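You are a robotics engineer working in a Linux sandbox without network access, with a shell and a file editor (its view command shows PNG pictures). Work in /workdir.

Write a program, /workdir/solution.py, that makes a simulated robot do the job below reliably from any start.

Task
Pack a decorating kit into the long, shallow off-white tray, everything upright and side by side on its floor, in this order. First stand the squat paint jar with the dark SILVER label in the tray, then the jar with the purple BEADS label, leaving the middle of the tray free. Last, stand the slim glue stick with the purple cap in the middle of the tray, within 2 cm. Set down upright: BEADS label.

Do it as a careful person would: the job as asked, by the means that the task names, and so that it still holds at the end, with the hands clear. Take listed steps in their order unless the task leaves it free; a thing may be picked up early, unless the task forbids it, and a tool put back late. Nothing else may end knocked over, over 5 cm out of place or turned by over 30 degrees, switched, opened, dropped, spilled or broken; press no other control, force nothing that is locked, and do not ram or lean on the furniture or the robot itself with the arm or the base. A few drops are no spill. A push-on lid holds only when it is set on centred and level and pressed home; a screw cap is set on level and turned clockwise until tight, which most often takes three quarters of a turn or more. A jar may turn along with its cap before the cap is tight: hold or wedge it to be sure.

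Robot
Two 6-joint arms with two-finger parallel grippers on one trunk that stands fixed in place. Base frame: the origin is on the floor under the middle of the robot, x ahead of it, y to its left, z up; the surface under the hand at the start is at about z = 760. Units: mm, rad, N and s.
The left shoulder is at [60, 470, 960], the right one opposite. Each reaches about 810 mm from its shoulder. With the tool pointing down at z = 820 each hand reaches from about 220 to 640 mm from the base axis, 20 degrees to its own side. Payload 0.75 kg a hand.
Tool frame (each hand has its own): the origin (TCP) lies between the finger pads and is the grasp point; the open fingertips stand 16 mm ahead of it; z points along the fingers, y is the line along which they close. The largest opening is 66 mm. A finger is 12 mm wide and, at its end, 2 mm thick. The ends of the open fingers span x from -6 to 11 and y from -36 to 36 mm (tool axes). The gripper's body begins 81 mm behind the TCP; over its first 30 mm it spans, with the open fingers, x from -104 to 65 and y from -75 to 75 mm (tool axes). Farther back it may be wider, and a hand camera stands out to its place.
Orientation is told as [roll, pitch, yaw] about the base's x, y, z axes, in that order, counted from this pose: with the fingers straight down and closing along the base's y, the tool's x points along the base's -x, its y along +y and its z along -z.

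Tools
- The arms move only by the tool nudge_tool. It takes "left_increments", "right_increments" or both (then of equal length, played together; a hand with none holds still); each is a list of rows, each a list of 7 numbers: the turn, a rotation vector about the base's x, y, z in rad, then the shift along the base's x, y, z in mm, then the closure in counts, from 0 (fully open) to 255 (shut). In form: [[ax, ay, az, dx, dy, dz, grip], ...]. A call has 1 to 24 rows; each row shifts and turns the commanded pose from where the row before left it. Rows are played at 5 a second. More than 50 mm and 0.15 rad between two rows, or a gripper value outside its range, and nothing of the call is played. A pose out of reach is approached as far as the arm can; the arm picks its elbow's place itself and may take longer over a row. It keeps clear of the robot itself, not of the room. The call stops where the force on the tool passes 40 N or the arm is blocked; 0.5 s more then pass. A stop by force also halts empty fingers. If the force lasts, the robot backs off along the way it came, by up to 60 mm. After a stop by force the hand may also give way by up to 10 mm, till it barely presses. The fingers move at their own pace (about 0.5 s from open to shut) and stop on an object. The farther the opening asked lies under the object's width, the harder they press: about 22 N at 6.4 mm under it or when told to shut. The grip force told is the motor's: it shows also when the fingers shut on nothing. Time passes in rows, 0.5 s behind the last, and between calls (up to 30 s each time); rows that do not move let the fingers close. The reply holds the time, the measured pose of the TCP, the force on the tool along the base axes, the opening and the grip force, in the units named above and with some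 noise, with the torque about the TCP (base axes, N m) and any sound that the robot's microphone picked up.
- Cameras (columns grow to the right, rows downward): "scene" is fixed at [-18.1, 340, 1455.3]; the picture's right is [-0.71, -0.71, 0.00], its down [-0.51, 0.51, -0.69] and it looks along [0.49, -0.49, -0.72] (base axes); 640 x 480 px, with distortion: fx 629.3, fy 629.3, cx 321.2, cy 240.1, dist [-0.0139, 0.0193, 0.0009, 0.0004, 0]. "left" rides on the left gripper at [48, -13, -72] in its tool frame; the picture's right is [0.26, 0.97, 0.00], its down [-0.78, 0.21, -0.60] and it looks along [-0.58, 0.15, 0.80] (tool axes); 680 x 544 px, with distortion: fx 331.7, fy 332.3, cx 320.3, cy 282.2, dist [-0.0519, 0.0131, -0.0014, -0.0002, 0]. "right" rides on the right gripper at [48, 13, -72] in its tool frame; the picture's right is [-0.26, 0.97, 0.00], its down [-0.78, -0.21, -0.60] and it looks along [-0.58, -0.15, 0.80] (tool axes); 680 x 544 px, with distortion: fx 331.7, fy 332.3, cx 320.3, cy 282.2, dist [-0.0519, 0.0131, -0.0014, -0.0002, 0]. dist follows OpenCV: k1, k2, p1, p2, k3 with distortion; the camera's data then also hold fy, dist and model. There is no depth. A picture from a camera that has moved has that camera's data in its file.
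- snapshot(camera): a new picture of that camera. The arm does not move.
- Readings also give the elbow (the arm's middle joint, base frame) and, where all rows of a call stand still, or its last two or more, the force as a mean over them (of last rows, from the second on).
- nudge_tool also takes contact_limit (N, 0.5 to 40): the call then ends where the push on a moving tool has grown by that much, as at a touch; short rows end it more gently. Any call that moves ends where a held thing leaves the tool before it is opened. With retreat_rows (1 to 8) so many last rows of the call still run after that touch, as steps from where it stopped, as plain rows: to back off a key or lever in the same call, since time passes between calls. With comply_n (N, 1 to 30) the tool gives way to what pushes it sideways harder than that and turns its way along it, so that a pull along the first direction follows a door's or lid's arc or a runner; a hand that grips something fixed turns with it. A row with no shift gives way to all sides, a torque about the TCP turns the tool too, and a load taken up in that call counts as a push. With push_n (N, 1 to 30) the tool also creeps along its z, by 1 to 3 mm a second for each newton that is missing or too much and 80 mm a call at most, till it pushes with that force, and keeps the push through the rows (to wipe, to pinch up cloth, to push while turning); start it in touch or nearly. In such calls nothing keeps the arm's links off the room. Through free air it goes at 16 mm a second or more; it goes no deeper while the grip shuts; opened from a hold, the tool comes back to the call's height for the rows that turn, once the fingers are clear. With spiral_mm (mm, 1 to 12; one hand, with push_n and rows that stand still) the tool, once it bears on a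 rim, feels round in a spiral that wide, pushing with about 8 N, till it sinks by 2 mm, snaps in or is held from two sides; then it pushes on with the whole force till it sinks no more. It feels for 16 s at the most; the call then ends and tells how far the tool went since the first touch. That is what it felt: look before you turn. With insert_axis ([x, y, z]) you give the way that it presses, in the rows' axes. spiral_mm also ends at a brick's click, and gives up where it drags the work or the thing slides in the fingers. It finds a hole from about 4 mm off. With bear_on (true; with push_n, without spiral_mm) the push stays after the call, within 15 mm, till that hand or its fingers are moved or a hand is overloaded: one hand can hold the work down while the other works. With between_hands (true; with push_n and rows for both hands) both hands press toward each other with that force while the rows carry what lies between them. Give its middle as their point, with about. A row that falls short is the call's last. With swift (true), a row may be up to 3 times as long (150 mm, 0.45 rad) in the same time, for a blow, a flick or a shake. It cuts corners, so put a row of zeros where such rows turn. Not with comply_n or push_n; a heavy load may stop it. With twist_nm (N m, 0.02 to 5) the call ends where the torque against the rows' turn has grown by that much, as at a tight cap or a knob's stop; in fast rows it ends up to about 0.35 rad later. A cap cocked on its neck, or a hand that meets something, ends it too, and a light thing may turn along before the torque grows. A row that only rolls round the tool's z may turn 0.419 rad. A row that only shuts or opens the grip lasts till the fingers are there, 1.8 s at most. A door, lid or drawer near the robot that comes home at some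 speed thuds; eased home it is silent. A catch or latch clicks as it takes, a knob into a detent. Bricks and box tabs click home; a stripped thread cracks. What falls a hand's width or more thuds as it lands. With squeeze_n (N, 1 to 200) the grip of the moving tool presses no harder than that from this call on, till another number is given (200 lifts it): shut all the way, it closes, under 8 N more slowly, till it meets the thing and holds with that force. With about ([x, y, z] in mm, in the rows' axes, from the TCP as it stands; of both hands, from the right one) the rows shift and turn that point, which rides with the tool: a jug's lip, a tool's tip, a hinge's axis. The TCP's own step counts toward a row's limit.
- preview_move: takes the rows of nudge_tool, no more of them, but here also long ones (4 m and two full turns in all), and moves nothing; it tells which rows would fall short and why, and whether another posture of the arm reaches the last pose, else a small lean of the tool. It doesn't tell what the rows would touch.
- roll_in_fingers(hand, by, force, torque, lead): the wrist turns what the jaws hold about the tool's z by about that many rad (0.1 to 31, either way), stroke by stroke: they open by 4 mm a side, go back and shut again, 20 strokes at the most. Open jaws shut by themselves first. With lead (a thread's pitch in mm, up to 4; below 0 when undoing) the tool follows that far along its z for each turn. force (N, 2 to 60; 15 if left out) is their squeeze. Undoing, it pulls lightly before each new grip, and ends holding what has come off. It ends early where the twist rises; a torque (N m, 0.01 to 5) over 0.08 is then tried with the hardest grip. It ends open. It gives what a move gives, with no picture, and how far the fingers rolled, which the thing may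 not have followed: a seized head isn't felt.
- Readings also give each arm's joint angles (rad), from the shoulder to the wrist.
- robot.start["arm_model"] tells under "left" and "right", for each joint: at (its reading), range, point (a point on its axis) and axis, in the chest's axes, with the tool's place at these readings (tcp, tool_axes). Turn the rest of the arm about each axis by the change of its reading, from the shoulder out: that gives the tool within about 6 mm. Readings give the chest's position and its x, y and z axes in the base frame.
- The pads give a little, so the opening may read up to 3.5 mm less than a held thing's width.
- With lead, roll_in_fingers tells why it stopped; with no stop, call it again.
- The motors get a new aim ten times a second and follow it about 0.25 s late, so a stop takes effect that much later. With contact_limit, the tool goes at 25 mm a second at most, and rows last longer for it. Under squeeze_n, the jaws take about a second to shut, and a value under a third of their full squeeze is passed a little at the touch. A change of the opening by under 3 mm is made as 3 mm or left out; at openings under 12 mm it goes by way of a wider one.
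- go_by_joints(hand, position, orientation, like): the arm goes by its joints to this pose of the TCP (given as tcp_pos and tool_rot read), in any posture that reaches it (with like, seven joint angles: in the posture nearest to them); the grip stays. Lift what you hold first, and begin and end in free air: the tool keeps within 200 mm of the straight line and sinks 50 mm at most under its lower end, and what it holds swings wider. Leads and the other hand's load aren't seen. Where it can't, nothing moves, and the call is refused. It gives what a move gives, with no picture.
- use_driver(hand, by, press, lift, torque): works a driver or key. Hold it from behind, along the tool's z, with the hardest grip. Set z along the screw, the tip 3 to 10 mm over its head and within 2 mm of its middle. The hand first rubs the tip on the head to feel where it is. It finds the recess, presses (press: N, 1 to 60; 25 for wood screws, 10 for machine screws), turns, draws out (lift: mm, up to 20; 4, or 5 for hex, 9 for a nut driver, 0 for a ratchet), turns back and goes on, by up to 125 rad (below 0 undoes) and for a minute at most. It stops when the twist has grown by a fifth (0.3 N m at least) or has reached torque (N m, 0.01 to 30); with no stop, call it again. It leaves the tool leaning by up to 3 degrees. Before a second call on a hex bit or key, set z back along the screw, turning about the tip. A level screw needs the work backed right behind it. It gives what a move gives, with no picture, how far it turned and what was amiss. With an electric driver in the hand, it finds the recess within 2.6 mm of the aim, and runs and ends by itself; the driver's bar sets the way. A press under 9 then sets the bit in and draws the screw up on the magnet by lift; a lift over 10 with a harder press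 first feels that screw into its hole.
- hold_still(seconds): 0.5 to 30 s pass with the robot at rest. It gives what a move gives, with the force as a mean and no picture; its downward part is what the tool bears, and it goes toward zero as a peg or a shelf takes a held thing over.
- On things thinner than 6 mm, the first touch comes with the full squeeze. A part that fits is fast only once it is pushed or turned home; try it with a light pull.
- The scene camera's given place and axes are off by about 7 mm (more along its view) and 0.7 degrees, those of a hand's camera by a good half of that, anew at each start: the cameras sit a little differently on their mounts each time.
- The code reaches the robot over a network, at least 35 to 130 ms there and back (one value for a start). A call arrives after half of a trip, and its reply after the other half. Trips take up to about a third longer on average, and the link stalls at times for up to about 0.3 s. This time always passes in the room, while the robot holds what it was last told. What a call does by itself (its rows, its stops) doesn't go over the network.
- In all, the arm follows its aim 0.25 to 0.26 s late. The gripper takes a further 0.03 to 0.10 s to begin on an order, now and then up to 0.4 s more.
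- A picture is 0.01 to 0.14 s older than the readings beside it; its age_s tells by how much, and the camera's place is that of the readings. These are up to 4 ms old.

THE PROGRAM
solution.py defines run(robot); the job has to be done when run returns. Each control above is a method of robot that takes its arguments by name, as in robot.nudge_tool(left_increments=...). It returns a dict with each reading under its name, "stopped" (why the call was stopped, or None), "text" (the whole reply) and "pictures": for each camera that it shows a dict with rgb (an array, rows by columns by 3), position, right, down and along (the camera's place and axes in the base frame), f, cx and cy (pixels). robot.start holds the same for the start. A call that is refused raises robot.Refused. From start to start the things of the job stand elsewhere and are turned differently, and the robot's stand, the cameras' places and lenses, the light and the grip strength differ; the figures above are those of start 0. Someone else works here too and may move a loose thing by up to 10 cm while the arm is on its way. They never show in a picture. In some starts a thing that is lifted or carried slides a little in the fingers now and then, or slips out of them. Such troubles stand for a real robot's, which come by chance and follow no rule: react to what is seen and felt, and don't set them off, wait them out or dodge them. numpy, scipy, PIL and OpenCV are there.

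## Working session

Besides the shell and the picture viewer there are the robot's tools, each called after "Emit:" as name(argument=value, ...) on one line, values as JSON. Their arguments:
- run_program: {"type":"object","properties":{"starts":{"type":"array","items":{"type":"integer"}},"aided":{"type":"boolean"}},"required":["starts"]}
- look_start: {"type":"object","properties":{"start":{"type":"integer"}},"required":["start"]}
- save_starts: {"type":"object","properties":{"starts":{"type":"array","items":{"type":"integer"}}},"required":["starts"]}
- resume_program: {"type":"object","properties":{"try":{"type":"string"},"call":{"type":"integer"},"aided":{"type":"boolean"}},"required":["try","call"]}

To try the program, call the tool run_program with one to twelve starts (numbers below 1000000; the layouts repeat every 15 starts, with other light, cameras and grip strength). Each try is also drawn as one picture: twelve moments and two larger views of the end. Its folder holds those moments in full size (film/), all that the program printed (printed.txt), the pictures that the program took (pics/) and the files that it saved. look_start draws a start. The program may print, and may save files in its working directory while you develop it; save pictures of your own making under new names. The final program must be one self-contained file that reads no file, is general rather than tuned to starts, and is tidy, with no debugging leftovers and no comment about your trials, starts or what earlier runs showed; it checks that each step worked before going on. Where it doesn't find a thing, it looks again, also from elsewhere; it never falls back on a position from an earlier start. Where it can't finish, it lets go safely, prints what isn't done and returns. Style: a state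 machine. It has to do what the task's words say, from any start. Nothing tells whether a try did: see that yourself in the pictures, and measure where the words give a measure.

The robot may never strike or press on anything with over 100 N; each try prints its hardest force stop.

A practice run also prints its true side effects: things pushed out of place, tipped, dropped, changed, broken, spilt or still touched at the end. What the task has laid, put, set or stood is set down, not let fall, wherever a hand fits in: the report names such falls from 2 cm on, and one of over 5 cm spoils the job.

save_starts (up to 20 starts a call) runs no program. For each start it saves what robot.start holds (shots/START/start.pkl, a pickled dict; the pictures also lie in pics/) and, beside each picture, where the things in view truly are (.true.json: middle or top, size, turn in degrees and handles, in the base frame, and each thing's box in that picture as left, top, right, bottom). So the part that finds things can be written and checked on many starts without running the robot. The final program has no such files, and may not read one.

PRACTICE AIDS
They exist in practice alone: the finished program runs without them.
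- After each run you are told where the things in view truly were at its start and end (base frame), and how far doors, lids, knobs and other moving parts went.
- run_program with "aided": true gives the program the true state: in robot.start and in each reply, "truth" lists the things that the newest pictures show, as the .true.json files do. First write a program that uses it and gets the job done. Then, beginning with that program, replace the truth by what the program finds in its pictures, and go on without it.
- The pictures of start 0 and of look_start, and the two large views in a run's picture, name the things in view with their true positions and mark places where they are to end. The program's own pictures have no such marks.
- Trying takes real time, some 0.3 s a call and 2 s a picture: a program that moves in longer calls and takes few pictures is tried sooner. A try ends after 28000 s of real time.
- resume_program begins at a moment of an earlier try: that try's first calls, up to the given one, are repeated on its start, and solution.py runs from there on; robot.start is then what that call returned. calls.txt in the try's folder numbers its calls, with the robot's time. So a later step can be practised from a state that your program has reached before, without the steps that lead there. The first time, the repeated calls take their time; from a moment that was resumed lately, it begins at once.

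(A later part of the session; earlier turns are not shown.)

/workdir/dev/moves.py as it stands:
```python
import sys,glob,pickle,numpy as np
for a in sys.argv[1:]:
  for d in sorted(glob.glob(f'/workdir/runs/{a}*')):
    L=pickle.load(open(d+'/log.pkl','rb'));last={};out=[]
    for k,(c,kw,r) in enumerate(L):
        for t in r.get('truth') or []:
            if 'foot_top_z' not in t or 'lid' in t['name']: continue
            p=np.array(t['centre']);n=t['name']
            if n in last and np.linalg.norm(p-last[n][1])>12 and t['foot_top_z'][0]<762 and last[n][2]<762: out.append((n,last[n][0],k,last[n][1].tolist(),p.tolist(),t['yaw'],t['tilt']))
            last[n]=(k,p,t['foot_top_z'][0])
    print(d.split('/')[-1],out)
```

Emit:
run_program(starts=[10,14,13,15,17,18,20,23], aided=true)

```text
start 10: the program ran to its end; ended at 147 s after 115 calls; force stops 0; side effects: none; picture: runs/014_start10/film.png
truly, at the start (base frame, mm): silver paint jar middle [430.0, 240.0, 790.0], turned -90.0 degrees; emblem tray top [576.0, 134.0, 763.0], turned -10.0 degrees; bead jar middle [430.0, -60.0, 799.0], turned -90.0 degrees; glue stick middle [470.0, 24.0, 808.0], turned -27.0 degrees; bead jar lid middle [430.0, -60.0, 835.0], turned -90.0 degrees; silver paint jar lid middle [430.0, 240.0, 817.0], turned -90.0 degrees; press screw middle [600.0, -275.0, 1000.0], turned to 0.0 degrees (shut 0.0, open 1800.0); press yoke middle [615.0, -275.0, 870.0], slid to 0.0 (shut 0.0, open 60.0); press platen middle [615.0, -275.0, 844.0], slid to -0.0 (shut 0.0, open 14.0); emblem tray middle [576.0, 134.0, 766.0], turned -10.0 degrees; board clip middle [615.0, 614.0, 776.0], turned to -0.0 degrees (shut 0.0, open 28.0); clipboard middle [710.0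, 515.0, 768.0], turned 44.0 degrees; glue brush middle [751.0, -34.0, 848.0], turned 60.0 degrees; glue jar lid middle [725.0, 65.0, 817.0], turned -80.0 degrees; glue brush pot middle [735.0, -25.0, 802.0], turned -90.0 degrees
truly, at the end (base frame, mm): silver paint jar middle [529.0, 142.0, 796.0], turned -92.0 degrees; emblem tray top [576.0, 134.0, 763.0], turned -10.0 degrees; bead jar middle [626.0, 123.0, 803.0], turned -81.0 degrees; glue stick middle [576.0, 130.0, 812.0], turned 8.0 degrees; press screw middle [600.0, -275.0, 1000.0], turned to 0.0 degrees (shut 0.0, open 1800.0); press yoke middle [615.0, -275.0, 870.0], slid to 0.0 (shut 0.0, open 60.0); press platen middle [615.0, -275.0, 844.0], slid to -0.0 (shut 0.0, open 14.0); silver paint jar lid middle [529.0, 142.0, 823.0], turned -92.0 degrees; board clip middle [615.0, 614.0, 776.0], turned to -0.0 degrees (shut 0.0, open 28.0)
truly, parts that move: press screw turns from 0 (shut) to 1800 (open) degrees: 0 at the start, 0 to 0 on the way, 0 at the end; press yoke slides from 0 (shut) to 60 (open) mm: 0 at the start, 0 to 0 on the way, 0 at the end; press platen slides from 0 (shut) to 14 (open) mm: -0 at the start, -0 to -0 on the way, -0 at the end; board clip turns from 0 (shut) to 28 (open) degrees: -0 at the start, -0 to -0 on the way, -0 at the end; glue gun switch slides from 0 (shut) to 7 (open) mm: 0 at the start, 0 to 0 on the way, 0 at the end; glue gun trigger turns from 0 (shut) to 16 (open) degrees: -0 at the start, -0 to -0 on the way, -0 at the end
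A move ended early: stopped in row 5 (left hand): the held thing left the tool; the commanded pose is now the measured one
Lost hold of the glue stick; looking for it.
The kit is packed.

start 14: the program ran to its end; ended at 172 s after 131 calls; force stops 0; side effects: none; picture: runs/014_start14/film.png
truly, at the start (base frame, mm): silver paint jar middle [430.0, 190.0, 790.0], turned -90.0 degrees; emblem tray top [527.0, -77.0, 763.0], turned -81.0 degrees; bead jar middle [430.0, -110.0, 799.0], turned -90.0 degrees; glue stick middle [475.0, 118.0, 808.0], turned 174.0 degrees; bead jar lid middle [430.0, -110.0, 835.0], turned -90.0 degrees; silver paint jar lid middle [430.0, 190.0, 817.0], turned -90.0 degrees; press screw middle [600.0, -325.0, 1000.0], turned to 0.0 degrees (shut 0.0, open 1800.0); emblem tray middle [527.0, -77.0, 766.0], turned -81.0 degrees; press yoke middle [615.0, -325.0, 870.0], slid to 0.0 (shut 0.0, open 60.0); press platen middle [615.0, -325.0, 844.0], slid to -0.0 (shut 0.0, open 14.0)
truly, at the end (base frame, mm): silver paint jar middle [520.0, -33.0, 795.0], turned -70.0 degrees; emblem tray top [527.0, -77.0, 763.0], turned -81.0 degrees; bead jar middle [535.0, -126.0, 803.0], turned -97.0 degrees; glue stick middle [528.0, -83.0, 812.0], turned -135.0 degrees; press screw middle [600.0, -325.0, 1000.0], turned to 0.0 degrees (shut 0.0, open 1800.0); press yoke middle [615.0, -325.0, 870.0], slid to 0.0 (shut 0.0, open 60.0); press platen middle [615.0, -325.0, 844.0], slid to -0.0 (shut 0.0, open 14.0); bead jar lid middle [535.0, -126.0, 839.0], turned -97.0 degrees
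truly, parts that move: press screw turns from 0 (shut) to 1800 (open) degrees: 0 at the start, 0 to 0 on the way, 0 at the end; press yoke slides from 0 (shut) to 60 (open) mm: 0 at the start, 0 to 0 on the way, 0 at the end; press platen slides from 0 (shut) to 14 (open) mm: -0 at the start, -0 to -0 on the way, -0 at the end; board clip turns from 0 (shut) to 28 (open) degrees: -0 at the start, -0 to -0 on the way, -0 at the end; glue gun switch slides from 0 (shut) to 7 (open) mm: 0 at the start, 0 to 0 on the way, 0 at the end; hot-melt stick slides from 0 (shut) to 64 (open) mm: 0 at the start, 0 to 0 on the way, 0 at the end
A move ended early: stopped in row 5 (right hand): the held thing left the tool; the commanded pose is now the measured one
Lost hold of the BEADS jar; looking for it.
A move ended early: the BEADS jar has left the fingers
Lost hold of the BEADS jar; looking for it.
The kit is packed.

start 13: the program ran to its end; ended at 179 s after 137 calls; force stops 0; side effects: none; picture: runs/014_start13/film.png
truly, at the start (base frame, mm): silver paint jar middle [430.0, 190.0, 790.0], turned -90.0 degrees; emblem tray top [539.0, -1.0, 763.0], turned -114.0 degrees; bead jar middle [430.0, -110.0, 799.0], turned -90.0 degrees; glue stick middle [350.0, 64.0, 808.0], turned -66.0 degrees; bead jar lid middle [430.0, -110.0, 835.0], turned -90.0 degrees; silver paint jar lid middle [430.0, 190.0, 817.0], turned -90.0 degrees; emblem tray middle [539.0, -1.0, 766.0], turned -114.0 degrees; press screw middle [600.0, -325.0, 1000.0], turned to 0.0 degrees (shut 0.0, open 1800.0); press yoke middle [615.0, -325.0, 870.0], slid to 0.0 (shut 0.0, open 60.0); press platen middle [615.0, -325.0, 844.0], slid to -0.0 (shut 0.0, open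 14.0); glue jar lid middle [725.0, 15.0, 817.0], turned -80.0 degrees; glue brush middle [751.0, -85.0, 848.0], turned 60.0 degrees
truly, at the end (base frame, mm): silver paint jar middle [561.0, 40.0, 796.0], turned -97.0 degrees; emblem tray top [543.0, -4.0, 763.0], turned -114.0 degrees; bead jar middle [523.0, -52.0, 803.0], turned -92.0 degrees; glue stick middle [544.0, -9.0, 812.0], turned -69.0 degrees; press screw middle [600.0, -325.0, 1000.0], turned to 0.0 degrees (shut 0.0, open 1800.0); press yoke middle [615.0, -325.0, 870.0], slid to 0.0 (shut 0.0, open 60.0); press platen middle [615.0, -325.0, 844.0], slid to -0.0 (shut 0.0, open 14.0)
truly, parts that move: press screw turns from 0 (shut) to 1800 (open) degrees: 0 at the start, 0 to 0 on the way, 0 at the end; press yoke slides from 0 (shut) to 60 (open) mm: 0 at the start, 0 to 0 on the way, 0 at the end; press platen slides from 0 (shut) to 14 (open) mm: -0 at the start, -0 to -0 on the way, -0 at the end; board clip turns from 0 (shut) to 28 (open) degrees: -0 at the start, -0 to -0 on the way, -0 at the end; glue gun switch slides from 0 (shut) to 7 (open) mm: 0 at the start, 0 to 0 on the way, 0 at the end; glue gun trigger turns from 0 (shut) to 16 (open) degrees: -0 at the start, -0 to -0 on the way, -0 at the end
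A move ended early: stopped in row 5 (left hand): the held thing left the tool; the commanded pose is now the measured one
Lost hold of the SILVER jar; looking for it.
The kit is packed.

start 15: the program ran to its end; ended at 117 s after 97 calls; force stops 0; side effects: none; picture: runs/014_start15/film.png
truly, at the start (base frame, mm): silver paint jar middle [430.0, 190.0, 790.0], turned -90.0 degrees; emblem tray top [476.0, 39.0, 763.0], turned -73.0 degrees; bead jar middle [430.0, -110.0, 799.0], turned -90.0 degrees; glue stick middle [334.0, 77.0, 808.0], turned -71.0 degrees; bead jar lid middle [430.0, -110.0, 835.0], turned -90.0 degrees; silver paint jar lid middle [430.0, 190.0, 817.0], turned -90.0 degrees; emblem tray middle [476.0, 39.0, 766.0], turned -73.0 degrees; press screw middle [600.0, -325.0, 1000.0], turned to 0.0 degrees (shut 0.0, open 1800.0); press yoke middle [615.0, -325.0, 870.0], slid to 0.0 (shut 0.0, open 60.0); press platen middle [615.0, -325.0, 844.0], slid to -0.0 (shut 0.0, open 14.0); glue jar lid middle [725.0, 15.0, 817.0], turned -80.0 degrees; glue brush middle [751.0, -84.0, 848.0], turned 60.0 degrees; glue brush pot middle [735.0, -75.0, 802.0], turned -90.0 degrees; glue jar middle [725.0, 15.0, 790.0], turned -80.0 degrees; iron weight middle [745.0, -175.0, 796.0], turned -90.0 degrees
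truly, at the end (base frame, mm): silver paint jar middle [463.0, 83.0, 797.0], turned -98.0 degrees; emblem tray top [476.0, 39.0, 763.0], turned -73.0 degrees; bead jar middle [493.0, -10.0, 803.0], turned -57.0 degrees; glue stick middle [476.0, 35.0, 812.0], turned -77.0 degrees; press screw middle [600.0, -325.0, 1000.0], turned to 0.0 degrees (shut 0.0, open 1800.0); press yoke middle [615.0, -325.0, 870.0], slid to 0.0 (shut 0.0, open 60.0); press platen middle [615.0, -325.0, 844.0], slid to -0.0 (shut 0.0, open 14.0); silver paint jar lid middle [463.0, 83.0, 824.0], turned -98.0 degrees
truly, parts that move: press screw turns from 0 (shut) to 1800 (open) degrees: 0 at the start, 0 to 0 on the way, 0 at the end; press yoke slides from 0 (shut) to 60 (open) mm: 0 at the start, 0 to 0 on the way, 0 at the end; press platen slides from 0 (shut) to 14 (open) mm: -0 at the start, -0 to -0 on the way, -0 at the end; board clip turns from 0 (shut) to 28 (open) degrees: -0 at the start, -0 to -0 on the way, -0 at the end; glue gun switch slides from 0 (shut) to 7 (open) mm: 0 at the start, 0 to 0 on the way, 0 at the end
The kit is packed.

start 17: the program ran to its end; ended at 98 s after 90 calls; force stops 0; side effects: none; picture: runs/014_start17/film.png
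truly, at the start (base frame, mm): silver paint jar middle [430.0, 240.0, 790.0], turned -90.0 degrees; emblem tray top [512.0, 86.0, 763.0], turned -162.0 degrees; bead jar middle [430.0, -60.0, 799.0], turned -90.0 degrees; glue stick middle [352.0, -34.0, 808.0], turned 21.0 degrees; bead jar lid middle [430.0, -60.0, 835.0], turned -90.0 degrees; silver paint jar lid middle [430.0, 240.0, 817.0], turned -90.0 degrees; press screw middle [600.0, -275.0, 1000.0], turned to 0.0 degrees (shut 0.0, open 1800.0); emblem tray middle [512.0, 86.0, 766.0], turned -162.0 degrees; press yoke middle [615.0, -275.0, 870.0], slid to 0.0 (shut 0.0, open 60.0); press platen middle [615.0, -275.0, 844.0], slid to -0.0 (shut 0.0, open 14.0); glue brush middle [751.0, -35.0, 848.0], turned 60.0 degrees; glue brush pot middle [735.0, -25.0, 802.0], turned -90.0 degrees; glue jar lid middle [725.0, 65.0, 817.0], turned -80.0 degrees; iron weight middle [745.0, -125.0, 796.0], turned -90.0 degrees
truly, at the end (base frame, mm): silver paint jar middle [467.0, 71.0, 796.0], turned -105.0 degrees; emblem tray top [512.0, 85.0, 763.0], turned -162.0 degrees; bead jar middle [563.0, 99.0, 803.0], turned -71.0 degrees; glue stick middle [517.0, 87.0, 812.0], turned 86.0 degrees; press screw middle [600.0, -275.0, 1000.0], turned to 0.0 degrees (shut 0.0, open 1800.0); press yoke middle [615.0, -275.0, 870.0], slid to 0.0 (shut 0.0, open 60.0); press platen middle [615.0, -275.0, 844.0], slid to -0.0 (shut 0.0, open 14.0); board clip middle [615.0, 614.0, 776.0], turned to -0.0 degrees (shut 0.0, open 28.0); silver paint jar lid middle [466.0, 73.0, 823.0], turned -105.0 degrees; press-out ring middle [350.0, 800.0, 775.0], turned -90.0 degrees
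truly, parts that move: press screw turns from 0 (shut) to 1800 (open) degrees: 0 at the start, 0 to 0 on the way, 0 at the end; press yoke slides from 0 (shut) to 60 (open) mm: 0 at the start, 0 to 0 on the way, 0 at the end; press platen slides from 0 (shut) to 14 (open) mm: -0 at the start, -0 to -0 on the way, -0 at the end; board clip turns from 0 (shut) to 28 (open) degrees: -0 at the start, -0 to -0 on the way, -0 at the end; glue gun switch slides from 0 (shut) to 7 (open) mm: 0 at the start, 0 to 0 on the way, 0 at the end; glue gun trigger turns from 0 (shut) to 16 (open) degrees: -0 at the start, -0 to -0 on the way, -0 at the end
The kit is packed.

start 18: the program ran to its end; ended at 47 s after 26 calls; force stops 0; side effects: none; picture: runs/014_start18/film.png
truly, at the start (base frame, mm): silver paint jar middle [430.0, 190.0, 790.0], turned -90.0 degrees; emblem tray top [498.0, 34.0, 763.0], turned -120.0 degrees; bead jar middle [430.0, -110.0, 799.0], turned -90.0 degrees; glue stick middle [360.0, 17.0, 808.0], turned 118.0 degrees; bead jar lid middle [430.0, -110.0, 835.0], turned -90.0 degrees; silver paint jar lid middle [430.0, 190.0, 817.0], turned -90.0 degrees; press screw middle [600.0, -325.0, 1000.0], turned to 0.0 degrees (shut 0.0, open 1800.0); emblem tray middle [498.0, 34.0, 766.0], turned -120.0 degrees; press yoke middle [615.0, -325.0, 870.0], slid to 0.0 (shut 0.0, open 60.0); press platen middle [615.0, -325.0, 844.0], slid to -0.0 (shut 0.0, open 14.0)
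truly, at the end (base frame, mm): silver paint jar middle [471.0, 92.0, 796.0], turned -111.0 degrees; emblem tray top [500.0, 31.0, 763.0], turned -122.0 degrees; bead jar middle [430.0, -110.0, 799.0], turned -90.0 degrees; glue stick middle [360.0, 17.0, 808.0], turned 118.0 degrees; press screw middle [600.0, -325.0, 1000.0], turned to 0.0 degrees (shut 0.0, open 1800.0); press yoke middle [615.0, -325.0, 870.0], slid to 0.0 (shut 0.0, open 60.0); press platen middle [615.0, -325.0, 844.0], slid to -0.0 (shut 0.0, open 14.0); bead jar lid middle [430.0, -110.0, 835.0], turned -90.0 degrees; press-out ring middle [350.0, 750.0, 775.0], turned -90.0 degrees; board clip middle [615.0, 564.0, 776.0], turned to -0.0 degrees (shut 0.0, open 28.0); silver paint jar lid middle [463.0, 97.0, 821.0], turned -111.0 degrees
truly, parts that move: press screw turns from 0 (shut) to 1800 (open) degrees: 0 at the start, 0 to 0 on the way, 0 at the end; press yoke slides from 0 (shut) to 60 (open) mm: 0 at the start, 0 to 0 on the way, 0 at the end; press platen slides from 0 (shut) to 14 (open) mm: -0 at the start, -0 to -0 on the way, -0 at the end; board clip turns from 0 (shut) to 28 (open) degrees: -0 at the start, -0 to -0 on the way, -0 at the end
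A move ended early: stopped in row 8 (left hand): the held thing left the tool; the commanded pose is now the measured one
Lost hold of the SILVER jar; looking for it.
Not done: the SILVER jar, the BEADS jar, the glue stick not standing in place in the tray.

start 20: the program ran to its end; ended at 128 s after 100 calls; force stops 0; side effects: none; picture: runs/014_start20/film.png
truly, at the start (base frame, mm): silver paint jar middle [430.0, 190.0, 790.0], turned -90.0 degrees; emblem tray top [495.0, 59.0, 763.0], turned 175.0 degrees; bead jar middle [430.0, -110.0, 799.0], turned -90.0 degrees; glue stick middle [391.0, -32.0, 808.0], turned -68.0 degrees; silver paint jar lid middle [430.0, 190.0, 817.0], turned -90.0 degrees; bead jar lid middle [430.0, -110.0, 835.0], turned -90.0 degrees; emblem tray middle [495.0, 59.0, 766.0], turned 175.0 degrees; press screw middle [600.0, -325.0, 1000.0], turned to 0.0 degrees (shut 0.0, open 1800.0); press yoke middle [615.0, -325.0, 870.0], slid to 0.0 (shut 0.0, open 60.0); press platen middle [615.0, -325.0, 844.0], slid to -0.0 (shut 0.0, open 14.0); glue jar lid middle [725.0, 15.0, 817.0], turned -80.0 degrees
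truly, at the end (base frame, mm): silver paint jar middle [545.0, 54.0, 797.0], turned -92.0 degrees; emblem tray top [495.0, 59.0, 763.0], turned 175.0 degrees; bead jar middle [447.0, 66.0, 803.0], turned -81.0 degrees; glue stick middle [495.0, 60.0, 812.0], turned -25.0 degrees; press screw middle [600.0, -325.0, 1000.0], turned to 0.0 degrees (shut 0.0, open 1800.0); press yoke middle [615.0, -325.0, 870.0], slid to 0.0 (shut 0.0, open 60.0); press platen middle [615.0, -325.0, 844.0], slid to -0.0 (shut 0.0, open 14.0); press-out ring middle [350.0, 750.0, 775.0], turned -90.0 degrees; board clip middle [615.0, 564.0, 776.0], turned to -0.0 degrees (shut 0.0, open 28.0); bead jar lid middle [447.0, 66.0, 839.0], turned -81.0 degrees
truly, parts that move: press screw turns from 0 (shut) to 1800 (open) degrees: 0 at the start, 0 to 0 on the way, 0 at the end; press yoke slides from 0 (shut) to 60 (open) mm: 0 at the start, 0 to 0 on the way, 0 at the end; press platen slides from 0 (shut) to 14 (open) mm: -0 at the start, -0 to -0 on the way, -0 at the end; board clip turns from 0 (shut) to 28 (open) degrees: -0 at the start, -0 to -0 on the way, -0 at the end; glue gun switch slides from 0 (shut) to 7 (open) mm: 0 at the start, 0 to 0 on the way, 0 at the end
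The kit is packed.

start 23: the program ran to its end; ended at 116 s after 92 calls; force stops 0; side effects: none; picture: runs/014_start23/film.png
truly, at the start (base frame, mm): silver paint jar middle [509.0, -170.0, 790.0], turned -135.0 degrees; emblem tray top [474.0, -318.0, 763.0], turned 102.0 degrees; bead jar middle [297.0, -382.0, 799.0], turned -135.0 degrees; glue stick middle [363.0, -187.0, 808.0], turned -162.0 degrees; bead jar lid middle [297.0, -382.0, 835.0], turned -135.0 degrees; press yoke middle [276.0, -665.0, 870.0], slid to 0.0 (shut 0.0, open 60.0); emblem tray middle [474.0, -318.0, 766.0], turned 102.0 degrees; press platen middle [276.0, -665.0, 844.0], slid to -0.0 (shut 0.0, open 14.0); glue brush middle [542.0, -591.0, 848.0], turned 15.0 degrees; silver paint jar lid middle [509.0, -170.0, 817.0], turned -135.0 degrees; glue brush pot middle [537.0, -573.0, 802.0], turned -135.0 degrees; glue jar lid middle [594.0, -502.0, 817.0], turned -125.0 degrees; glue jar middle [594.0, -502.0, 790.0], turned -125.0 degrees; hot-melt stick middle [565.0, -709.0, 851.0], slid to 0.0 (shut 0.0, open 64.0)
truly, at the end (base frame, mm): silver paint jar middle [464.0, -271.0, 796.0], turned -142.0 degrees; emblem tray top [473.0, -318.0, 763.0], turned 102.0 degrees; bead jar middle [485.0, -367.0, 803.0], turned -143.0 degrees; glue stick middle [475.0, -321.0, 812.0], turned -121.0 degrees; press screw middle [265.0, -654.0, 1000.0], turned to 0.0 degrees (shut 0.0, open 1800.0); bead jar lid middle [485.0, -367.0, 839.0], turned -143.0 degrees; press yoke middle [276.0, -665.0, 870.0], slid to 0.0 (shut 0.0, open 60.0); press platen middle [276.0, -665.0, 844.0], slid to -0.0 (shut 0.0, open 14.0); silver paint jar lid middle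 [467.0, -270.0, 823.0], turned -142.0 degrees; emblem tray middle [473.0, -318.0, 766.0], turned 102.0 degrees; glue brush middle [542.0, -591.0, 848.0], turned 15.0 degrees; glue brush pot middle [537.0, -573.0, 802.0], turned -135.0 degrees; glue jar lid middle [594.0, -502.0, 817.0], turned -125.0 degrees; iron weight middle [474.0, -651.0, 796.0], turned -135.0 degrees; glue jar middle [594.0, -502.0, 790.0], turned -125.0 degrees; hot-melt stick middle [565.0, -709.0, 851.0], slid to 0.0 (shut 0.0, open 64.0)
truly, parts that move: press yoke slides from 0 (shut) to 60 (open) mm: 0 at the start, 0 to 0 on the way, 0 at the end; press platen slides from 0 (shut) to 14 (open) mm: -0 at the start, -0 to -0 on the way, -0 at the end; hot-melt stick slides from 0 (shut) to 64 (open) mm: 0 at the start, 0 to 0 on the way, 0 at the end; board clip turns from 0 (shut) to 28 (open) degrees: -0 at the start, -0 to -0 on the way, -0 at the end; glue gun trigger turns from 0 (shut) to 16 (open) degrees: -0 at the start, -0 to -0 on the way, -0 at the end; glue gun switch slides from 0 (shut) to 7 (open) mm: 0 at the start, 0 to 0 on the way, 0 at the end; press screw turns from 0 (shut) to 1800 (open) degrees: 0 at the start, 0 to 0 on the way, 0 at the end
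The kit is packed.
```

```bash
cd /workdir && python3 dev/s.py 014 | grep -v STOPPED; python3 dev/moves.py 014; tail -22 runs/014_start18/dbg.txt | cut -c1-220; ls runs/014_start18/o_*; cat /tmp/f1.txt
```

```text
start10  Sl15:glchdR(49,0,6)w Bl30:glchdR(-50,2,5)w Gl20:gl[RECOVER]w{78 gmo} Gl20:glchdR(-0,4,5)w?g IF
start13  Sl25:gl[RECOVER]w{20 smo} Sl25:glchdchdR(48,-2,9)w Br20:glchdR(-52,-2,6)w Gr35:glc{111 gmo}chdR(-4,-3,5)w?g IF
start14  Sl35:glchdR(45,1,6)w Br15:gl[RECOVER]w{51 bmo} Br15:gl[RECOVER]w{68 bmo} Br15:glchdR(-50,0,4)w Gr45:gl{107 gmo}chdR(-6,-1,5)w{125 smi}?g IF
start15  Sl8:glchdR(46,0,7)w Br20:gw Br20:glchdR(-52,0,3)w Gl15:glchdR(-4,2,4)w IF
start17  Sl8:glchdR(-47,-2,8)w Bl25:glchdR(52,-3,4)w Gl20:glchdR(5,-0,5)w?g IF
start18  Sl20:glc[RECOVER]w?s{26S smo}F
start20  Sl20:glchdR(-48,1,8)w Br25:glchdR(50,-2,3)w Gl20:glchdR(1,-2,4)w?g IF
start23  Sr8:glchdR(48,1,8)w Br8:glch{53 smi}{55 smi}dR(-50,-1,4)w Gr15:glchdR(-4,0,4)w IF
014_start10 []
014_start13 []
014_start14 []
014_start15 []
014_start17 []
014_start18 []
014_start20 []
014_start23 []
GRASP silver 
   #10 trim {0: 3.4, 4: 4.0} got [ 2  2 -1 -7  0  9]
   #11 trim {0: 3.1, 4: 4.8} got [ 2  0  0  2  7 -2]
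   #12 move l [418.1 182.2 824. ] err(r,t,z) [ 1.1 -0.4  1.8] lead [ -2   0 -16   4  -4   1]
   #13 look l s:seen(0.80/66/1) t:seen(0.90/36/1)  inhand[1.9 0.2 0.7] gap66.1 intray[100.  137.2   0. ] tilt0.0  TRUE[101.1 136.9] z0 t0 tray[498.0, 34.0],-120,t0 
LIFT silver 
   #15 look l s:seen(0.98/63/0) t:seen(0.95/33/0)  inhand[ 2.2 -0.1  0.3] gap57.4 intray[ 99.8 137.5   0.3] tilt0.2  TRUE[101.1 136.9] z0 t0 tray[498.0, 34.0],-120,t0 
   #16 move l [419.8 181.  857.1] err(r,t,z) [-1.6 -0.6 -3.2] lead [  0 -43 -19  -4   7   9]
   #17 look S b:seen(0.99/23/0) g:seen(0.84/20/0) t:seen(0.93/75/0)  inhand[ 2.2 -0.1  0.3] gap57.4 intray[ 99.5 139.9  28.9] tilt0.3  TRUE[100.1 138.6] z29 t0 tray[498.0, 34.0],-120,t0 
   #18 look l s:seen(0.99/64/0) t:hidd(0.97/22/1)  inhand[ 2.2 -0.1  0.3] gap57.4 intray[ 99.4 139.5  29.3] tilt0.2  TRUE[100.1 138.6] z29 t0 tray[498.0, 34.0],-120,t0 
CARRY silver 
   #19 STOPPED stopped in row 8 (left hand): the held thing left the tool; the commanded pose is now the measured one gaps 0.0 66.1
RECOVER silver 
WITHDRAW silver 
   #22 move l [500.   78.6 896.6] err(r,t,z) [-0.8  1.  -5. ] lead [ -1 -52   5   2   0   0]
   #23 move l [484.9  92.3 953. ] err(r,t,z) [-0.5 -1.8  0.3] lead [ -3 -48   1   0   2   2]
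   #24 look l s:hidd(0.90/45/1) t:seen(0.65/124/0)   TRUE[36.4 56.9] z-5 t21 tray[500.0, 31.0],-122,t0 6s
SEARCH silver ['silver']
   #25 move l [ 307.2  432.6 1020.1] err(r,t,z) [-1.   1.6  7.3] lead [  5 -22   5  -4   2  10]
   #26 look S s:move(0.79/20/3) b:seen(0.99/23/0) g:seen(0.86/20/0) t:seen(0.79/65/0)  inhand[-186.4 -305.9  231.7] gap65.5 intray[25.  28.3 38.4] tilt94.7  TRUEat[471.0, 92.0, 796.0] t21 4s
PLAN silver 
FINISH silver 
runs/014_start18/o_005.jpg
runs/014_start18/o_007.jpg
runs/014_start18/o_009.jpg
runs/014_start18/o_013.jpg
runs/014_start18/o_015.jpg
runs/014_start18/o_017.jpg
runs/014_start18/o_018.jpg
runs/014_start18/o_024.jpg
runs/014_start18/o_026.jpg
9:  s0.89/0.00 b0.93/0.00 g0.96/0.00 t0.61/0.52 8s
15:  s0.97/0.00 b0.98/0.47 g0.84/0.00 t0.77/0.00 7s
22:  s0.00/0.00!NONE b0.98/0.29 g0.75/0.00 t0.57/0.00 12s
25:  s0.91/0.00 b0.97/0.48 g0.62/0.00 t0.73/0.00 6s
30:  s0.63/0.00 b0.00/0.60!NONE g0.50/0.00 t0.85/0.00 9s
35:  s0.94/0.00 b0.97/0.32 g0.81/0.00 t0.72/0.50 8s
41:  s0.99/0.00 b0.98/0.34 g0.96/0.00 t0.65/0.48 9s
44:  s0.98/0.61 b0.80/0.36 g0.86/0.00 t0.69/0.00 8s
48:  s0.92/0.00 b0.94/0.30 g0.88/0.00 t0.88/0.62 7s
50:  s0.95/0.87 b0.98/0.35 g0.50/0.00 t0.80/0.57 7s
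```

```bash
cd /workdir && wc -l src/*.py && cat src/1_geometry.py src/2_vision.py
```

```text
  209 src/1_geometry.py
  177 src/2_vision.py
  153 src/3_arm.py
  157 src/4_belief.py
  236 src/5_eyes.py
  204 src/6_plan.py
  395 src/7_job.py
 1531 total
"""Pack the SILVER jar, the BEADS jar and the glue stick into the tray.

The outlines of the things and of the fingers are fitted in the pictures. A Kalman filter keeps
where the things are and how far the arms and cameras lie from their readings. A state machine
picks up and sets down one thing after the other, and looks again before and after each step.
Units are mm and rad.
"""
import copy
from collections import Counter
from contextlib import suppress
from dataclasses import dataclass, replace
from functools import lru_cache, partial
from itertools import combinations, islice, product

import cv2
import numpy as np
from scipy.spatial.transform import Rotation

HANDS = ("left", "right")
ORDER = ("silver", "beads", "glue")
TITLES = {"silver": "the SILVER jar", "beads": "the BEADS jar", "glue": "the glue stick", "tray": "the tray"}

TABLE_Z = 760.0
FLOOR_Z = TABLE_Z + 4.0
TRAY_HALF = np.array([85.0, 35.0])
UP = np.array([0.0, 0.0, 1.0])
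TOOL_DOWN = np.diag([-1.0, 1.0, -1.0])
LYING = np.array([[0.0, 0.0, 1.0], [0.0, 1.0, 0.0], [-1.0, 0.0, 0.0]])  # a thing on its side, its top toward +x
PINCH = np.array([2.0, 0.0, 7.0])  # where the fingers hold a thing, in the tool frame
FULL_GAP = 66.0


# ---------------------------------------------------------------- geometry

def skew(v):
    return np.array([[0.0, -v[2], v[1]], [v[2], 0.0, -v[0]], [-v[1], v[0], 0.0]])


def turn(vector):
    """The rotation matrix of a rotation vector."""
    return cv2.Rodrigues(np.asarray(vector, float))[0]


def turn_vector(matrix):
    return Rotation.from_matrix(matrix).as_rotvec()


def heading(yaw):
    return np.array([np.cos(yaw), np.sin(yaw), 0.0])


def bearing(vector):
    return np.arctan2(vector[1], vector[0])


def flat_length(vector):
    return np.hypot(vector[..., 0], vector[..., 1])


def tool_axes(yaw, lean):
    """Fingers that close level and lean from straight down toward the heading yaw."""
    return turn(yaw * UP) @ turn([0.0, -lean, 0.0]) @ TOOL_DOWN


@dataclass
class Pose:
    R: np.ndarray
    p: np.ndarray

    def __matmul__(self, other):
        return Pose(self.R @ other.R, self.R @ other.p + self.p)

    def inverse(self):
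        return Pose(self.R.T, -self.R.T @ self.p)

    def apply(self, points):
        return points @ self.R.T + self.p

    def shifted(self, shift):
        return Pose(self.R, self.p + shift)

    def tilt(self):
        return np.arccos(np.clip(self.R[2, 2], -1.0, 1.0))

    def toward(self, other, share):
        return Pose(turn(share * turn_vector(other.R @ self.R.T)) @ self.R, self.p + share * (other.p - self.p))

    def steps_to(self, other, shift, angle):
        """Poses on the straight way to another, no farther apart than shift and angle."""
        count = max(np.linalg.norm(other.p - self.p) / shift, np.linalg.norm(turn_vector(other.R @ self.R.T)) / angle)
        count = max(1, int(np.ceil(count)))
        return [self.toward(other, (k + 1) / count) for k in range(count)]


def upright(foot):
    return Pose(np.eye(3), np.array(foot, float))


def is_lying(pose):
    return pose.tilt() > 0.8


def ring(radius, z, count=72):
    angles = np.arange(count) * 2 * np.pi / count
    return np.column_stack([radius * np.cos(angles), radius * np.sin(angles), np.full(count, z)])


def rounded_rectangle(half_length, half_width, radius, z):
    points = []
    for quarter, (sx, sy) in enumerate([(1, 1), (-1, 1), (-1, -1), (1, -1)]):
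        for angle in np.linspace(0, np.pi / 2, 7) + quarter * np.pi / 2:
            points.append([sx * (half_length - radius) + radius * np.cos(angle),
                           sy * (half_width - radius) + radius * np.sin(angle), z])
    return np.array(points)


def box(xs, ys, zs):
    return np.array(list(product(xs, ys, zs)), float)


# ---------------------------------------------------------------- shapes

@dataclass
class Feature:
    """A convex part whose outline shows in one colour channel; edges among its blind points do not."""
    channel: str
    points: np.ndarray
    blind: np.ndarray


@dataclass
class Shape:
    """A thing, with its origin in the middle of its foot."""
    feature: Feature  # what it is followed by
    landmark: Feature  # what it is found by
    body: np.ndarray
    radius: float
    height: float
    label_top: float = 0.0
    grip_z: float = 0.0
    grip_width: float = 0.0
    seat: float = 0.0  # how far from the middle of the tray it is to stand
    seat_z: float = FLOOR_Z  # the height of its foot there
    marks: tuple = ()  # further features that show from close by


def cap_feature(channel, radius, low, high, chamfer, low_edge_shows):
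    points = np.vstack([ring(radius, low), ring(radius, high - chamfer), ring(radius - chamfer, high)])
    return Feature(channel, points, (points[:, 2] == low) & (not low_edge_shows))


def jar_shape(radius, lid_radius, height, seat, seat_z):
    lid = cap_feature("dark", lid_radius, height - 13.0, height, 0.8, False)
    body = np.vstack([ring(radius - 3, 0.0, 24), ring(radius, 4.0, 24), ring(radius, height - 22, 24),
                      ring(lid_radius, height, 24)])
    return Shape(lid, lid, body, radius, height, height - 22.0, height - 6.5, 2 * lid_radius, seat, seat_z)


def stick_shape():
    cap = cap_feature("purple", 12.1, 59.3, 96.6, 2.0, True)
    stripe = np.vstack([ring(12.2, 16.3), ring(12.2, 19.9)])
    body = np.vstack([ring(12.4, 0.0, 16), ring(12.4, 96.6, 16)])
    return Shape(cap, cap, body, 12.4, 96.6, 55.0, 85.0, 24.2, marks=(Feature("purple", stripe, stripe[:, 2] > 18.0),))


def tray_shape():
    """Where the outer wall shows, the edge lies at its rim or at its foot, as the light falls."""
    rim = rounded_rectangle(85.3, 35.4, 9.2, 10.8)
    body = np.vstack([rim, rounded_rectangle(80.5, 31.1, 7.2, 1.9)])
    return Shape(Feature("warm", body, body[:, 2] < 5.0), Feature("warm", rim, rim[:, 2] < 5.0), body, 92.0, 12.0)


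# The SILVER jar is as wide as the tray, so its foot comes to rest where the floor curves up into the walls.
SHAPES = {"silver": jar_shape(32.0, 29.7, 63.2, 48.0, FLOOR_Z + 3.0), "beads": jar_shape(28.0, 25.8, 81.0, 50.5, FLOOR_Z),
          "glue": stick_shape(), "tray": tray_shape()}

FINGER_END = np.vstack([box([-1.36, 8.59], [0.08, 1.89], [16.0]), box([-14.85, 14.0], [3.75], [-22.0]),
                        box([-13.0, 16.24], [18.23], [-22.0])])
FINGER_ROOT = np.vstack([FINGER_END[4:], box([-28.0, 22.0], [2.0, 45.0], [-52.0])])
GRIPPER_BODY = box([-104.0, 65.0], [-75.0, 75.0], [-81.0, -111.0])


def displacement(name, before, after):
    """How far a thing's body lies from where it lay, whichever way round it is turned."""
    a, b = (pose.apply(SHAPES[name].body) for pose in (before, after))
    return max(np.abs(a.min(axis=0) - b.min(axis=0)).max(), np.abs(a.max(axis=0) - b.max(axis=0)).max())


def on_finger(points, side, gap):
    """Points given from a finger's inner face, in the tool frame."""
    return (points + [0.0, gap / 2, 0.0]) * [1.0, side, 1.0]


def finger_feature(side, gap):
    return Feature("dark", on_finger(FINGER_END, side, gap), FINGER_END[:, 2] < 0)


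@lru_cache
def hand_skin(gap):
    """Points all over the fingers, the hand's camera and the front of the gripper, in the tool frame."""
    finger = np.vstack([np.linspace(FINGER_END[:4], FINGER_END[[4, 5, 6, 7]], 6).reshape(-1, 3),
                        box(np.linspace(-20, 20, 4), [4.0, 18.0, 32.0], [-36.0]),
                        box(np.linspace(-25, 22, 4), [4.0, 18.0, 32.0, 45.0], [-52.0, -66.0])])
    camera = box([34.0, 50.0, 66.0], np.linspace(-30, 30, 5), [-64.0])
    gripper = box(np.linspace(-104, 65, 12), np.linspace(-75, 75, 11), [-81.0])
    flanks = box([-104.0, 65.0], np.linspace(-75, 75, 11), [-96.0, -111.0])
    return np.vstack([on_finger(finger, -1, gap), on_finger(finger, 1, gap), camera, gripper, flanks])


# ---------------------------------------------------------------- pictures

@dataclass
class Outline:
    """Samples of a feature's outline: points on the feature, their pixels and outward normals."""
    points: np.ndarray
    pixels: np.ndarray
    normals: np.ndarray

    def __getitem__(self, keep):
        return Outline(self.points[keep], self.pixels[keep], self.normals[keep])

    def __len__(self):
        return len(self.points)


class View:
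    """A picture with its lens, and channels in which a clear outline is a step of about 1."""

    def __init__(self, camera, picture):
        self.camera = camera
        axes = np.column_stack([picture["right"], picture["down"], picture["along"]])
        self.given = Pose(Rotation.from_matrix(axes).as_matrix(), np.array(picture["position"], float))
        self.focal = np.array([picture["f"], picture.get("fy", picture["f"])])
        self.centre = np.array([picture["cx"], picture["cy"]])
        self.distortion = np.array(picture.get("dist", np.zeros(5)), float)
        rgb = np.asarray(picture["rgb"], np.float32)
        sharp = cv2.GaussianBlur(rgb, (0, 0), 0.7)
        logs = np.log(cv2.GaussianBlur(rgb, (0, 0), 1.0) + 8.0)
        white = np.percentile(sharp.mean(axis=2), 75)
        self.light = (sharp.mean(axis=2) / white).astype(np.float32)
        purple = np.minimum((sharp[..., 0] + sharp[..., 2]) / 2, sharp[..., 2]) - sharp[..., 1]
        self.channels = {"dark": -2.0 * self.light,
                         "warm": 13.0 * (logs[..., 0] - logs[..., 2]),
                         "purple": (8.0 * purple / white).astype(np.float32)}

    def project(self, points):
        """Pixels of points in the camera's frame."""
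        depth = np.maximum(points[..., 2], 1.0)
        x, y = points[..., 0] / depth, points[..., 1] / depth
        r2 = np.minimum(x * x + y * y, 4.0)
        k1, k2, p1, p2, k3 = self.distortion
        radial = 1 + r2 * (k1 + r2 * (k2 + r2 * k3))
        bent = [x * radial + 2 * p1 * x * y + p2 * (r2 + 2 * x * x), y * radial + p1 * (r2 + 2 * y * y) + 2 * p2 * x * y]
        return np.stack(bent, axis=-1) * self.focal + self.centre

    def contains(self, pixels, margin=0.0):
        height, width = self.light.shape
        return np.all((pixels >= margin) & (pixels <= [width - 1 - margin, height - 1 - margin]), axis=-1)

    @staticmethod
    def sample(image, pixels):
        """The image's values at the pixels, NaN outside it."""
        flat = pixels.reshape(-1, 2).astype(np.float32)
        grid = np.vstack([flat, np.zeros((1024 - len(flat) % 1024, 2), np.float32)]).reshape(-1, 1024, 2)
        values = cv2.remap(image, grid, None, cv2.INTER_LINEAR, borderMode=cv2.BORDER_CONSTANT, borderValue=np.nan)
        return values.ravel()[:len(flat)].reshape(pixels.shape[:-1])

    def outline(self, feature, pose, most=200):
        """The outline of a feature whose pose in the camera's frame is given."""
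        seen = pose.apply(feature.points)
        if seen[:, 2].min() < 10.0:
            return Outline(np.zeros((0, 3)), np.zeros((0, 2)), np.zeros((0, 2)))
        plane = seen[:, :2] / seen[:, 2:]
        first = cv2.convexHull(plane.astype(np.float32), returnPoints=False).ravel()
        second = np.roll(first, -1)
        shows = ~(feature.blind[first] & feature.blind[second])
        first, second = first[shows], second[shows]
        lengths = np.linalg.norm(plane[second] - plane[first], axis=1) * self.focal[0]
        marks = np.concatenate([[0.0], np.cumsum(lengths)])
        count = int(np.clip(marks[-1] / 4, 24, most)) if len(first) else 0
        along = (np.arange(count) + 0.5) * marks[-1] / max(count, 1)
        edge = np.searchsorted(marks, along) - 1
        a, b, share = first[edge], second[edge], (along - marks[edge]) / lengths[edge]
        share = share * seen[a, 2] / (share * seen[a, 2] + (1 - share) * seen[b, 2])
        span = feature.points[b] - feature.points[a]
        points = feature.points[a] + share[:, None] * span
        pixels = self.project(pose.apply(points))
        tangents = self.project(pose.apply(points + 1e-3 * span)) - pixels
        normals = tangents[:, ::-1] * [1.0, -1.0] / np.linalg.norm(tangents, axis=1)[:, None]
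        return Outline(points, pixels, normals)

    def open_mask(self, solids):
        """1 where none of the convex solids (points in the camera's frame) covers the picture."""
        mask = np.ones(self.light.shape, np.float32)
        for points in solids:
            points = points[points[:, 2] > 8.0]
            if len(points) > 2:
                plane = (points[:, :2] / points[:, 2:]).astype(np.float32)
                hull = points[cv2.convexHull(plane, returnPoints=False).ravel()]
                rim = np.linspace(hull, np.roll(hull, -1, axis=0), 8, endpoint=False, axis=1).reshape(-1, 3)
                cv2.fillPoly(mask, [np.clip(self.project(rim), -5000, 5000).round().astype(np.int32)], 0.0)
        return cv2.erode(mask, np.ones((7, 7), np.uint8))

    def interior(self, points):
        """1 well inside a convex solid."""
        return cv2.erode(1.0 - self.open_mask([points]), np.ones((15, 15), np.uint8))

    def pattern(self):
        """The picture's fine detail, whatever the light."""
        logs = np.log(self.light + 0.1)
        return cv2.GaussianBlur(logs, (0, 0), 1.2) - cv2.GaussianBlur(logs, (0, 0), 4.0)

    def contrast(self, channel, inner, outer):
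        """The step of a channel between pixels inside and outside an outline; 0 where it is of the wrong kind."""
        image = self.channels[channel]
        step = self.sample(image, inner) - self.sample(image, outer)
        inside, outside = self.sample(self.light, inner), self.sample(self.light, outer)
        if channel == "dark":
            step = step / np.clip(outside, 0.6, 1.0)
            fits = (inside < 0.72 * outside) & (inside < 0.72)
        elif channel == "warm":
            fits = (inside > 0.28) & (outside > 0.25) & (step < 2.6)
        else:
            fits = inside > 0.12
        return np.nan_to_num(step) * fits

    def edges(self, channel, outline, reach):
        """How far along its normal each sample has its edge, and whether that edge is clear."""
        offsets = np.arange(-reach - 3.0, reach + 3.01, 0.5)
        normals = outline.normals
        rays = outline.pixels[:, None] + offsets[None, :, None] * normals[:, None]
        sideways = (normals[:, ::-1] * [1.0, -1.0])[:, None]
        profile = np.mean([self.sample(self.channels[channel], rays + s * sideways) for s in (-1.5, 0.0, 1.5)], axis=0)
        fall, offsets = np.nan_to_num(profile[:, :-4] - profile[:, 4:]), offsets[2:-2]
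        best = np.argmax(fall * np.exp(-0.5 * (offsets / (reach + 1.0)) ** 2), axis=1)
        peak = np.clip(best, 2, len(offsets) - 3)
        before, at, after = (fall[np.arange(len(peak)), peak + k] for k in (-2, 0, 2))
        found = offsets[peak] + np.clip(0.5 * (before - after) / np.minimum(before - 2 * at + after, -1e-6), -1, 1)
        pixels = outline.pixels + found[:, None] * normals
        return found, (best == peak) & (self.contrast(channel, pixels - 3 * normals, pixels + 3 * normals) > 0.3)

    def uncovered(self, outline, mask):
        return outline[self.contains(outline.pixels, 5.0) & (self.sample(mask, outline.pixels) > 0.5)]

    def measure(self, features, pose, mask, reach):
        """The uncovered samples of the outlines of features of one channel, with their edges."""
        parts = [self.uncovered(self.outline(feature, pose), mask) for feature in features]
        outline = Outline(*(np.vstack([getattr(part, field) for part in parts]) for field in ("points", "pixels", "normals")))
        return outline, *self.edges(features[0].channel, outline, reach)

    def scan(self, feature, camera, pose, reach, yaws, mask):
        """Slide and turn a feature over the table; yields distinct (score, pose) pairs, the best first."""
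        centre = feature.points.mean(axis=0)
        tile = min(0.25 * np.linalg.norm(pose.apply(centre) - camera.p), 2 * reach)
        side = np.arange(-np.ceil(reach / tile - 0.5), np.ceil(reach / tile - 0.5) + 1) * tile
        to_camera, hits = camera.inverse(), []
        for dx, dy in product(side, side):
            middle = pose.apply(centre) + [dx, dy, 0.0]
            seen = to_camera.apply(middle)
            if seen[2] < 20.0 or not self.contains(self.project(seen), -0.3 * self.focal[0]):
                continue
            pixel = np.linalg.norm(seen) / self.focal[0]
            step = max(2.0 * pixel, 0.024 * np.ptp(feature.points, axis=0).max(), tile / 40)
            grid = np.arange(-tile / 2, tile / 2, step) + step / 2
            shifts = box(grid, grid, [0.0])
            for yaw in yaws:
                axes = turn(yaw * UP) @ pose.R
                turned = Pose(axes, middle - axes @ centre)
                outline = self.outline(feature, to_camera @ turned, 40)
                if not len(outline):
                    continue
                pixels = self.project(to_camera.apply(turned.apply(outline.points))[None] + (shifts @ camera.R)[:, None])
                across = max(2.5, step / pixel) * outline.normals
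                usable = self.sample(mask, pixels) > 0.5
                steps = np.clip(self.contrast(feature.channel, pixels - across, pixels + across), -0.5, 1.0)
                scores = (steps * usable).sum(axis=1) / (0.75 * usable.sum(axis=1) + 0.25 * len(outline))
                for _ in range(3):
                    k = np.argmax(scores)
                    hits.append((scores[k], turned.shifted(shifts[k])))
                    scores[flat_length(shifts - shifts[k]) < 20.0] = -1.0
        given = []
        for score, hit in sorted(hits, key=lambda pair: -pair[0]):
            if score > 0.25 and all(flat_length(hit.apply(centre) - other.apply(centre)) > 20.0
                                    or hit.R[:, 2] @ other.R[:, 2] < 0 for other in given):
                given.append(hit)
                yield score, hit
```

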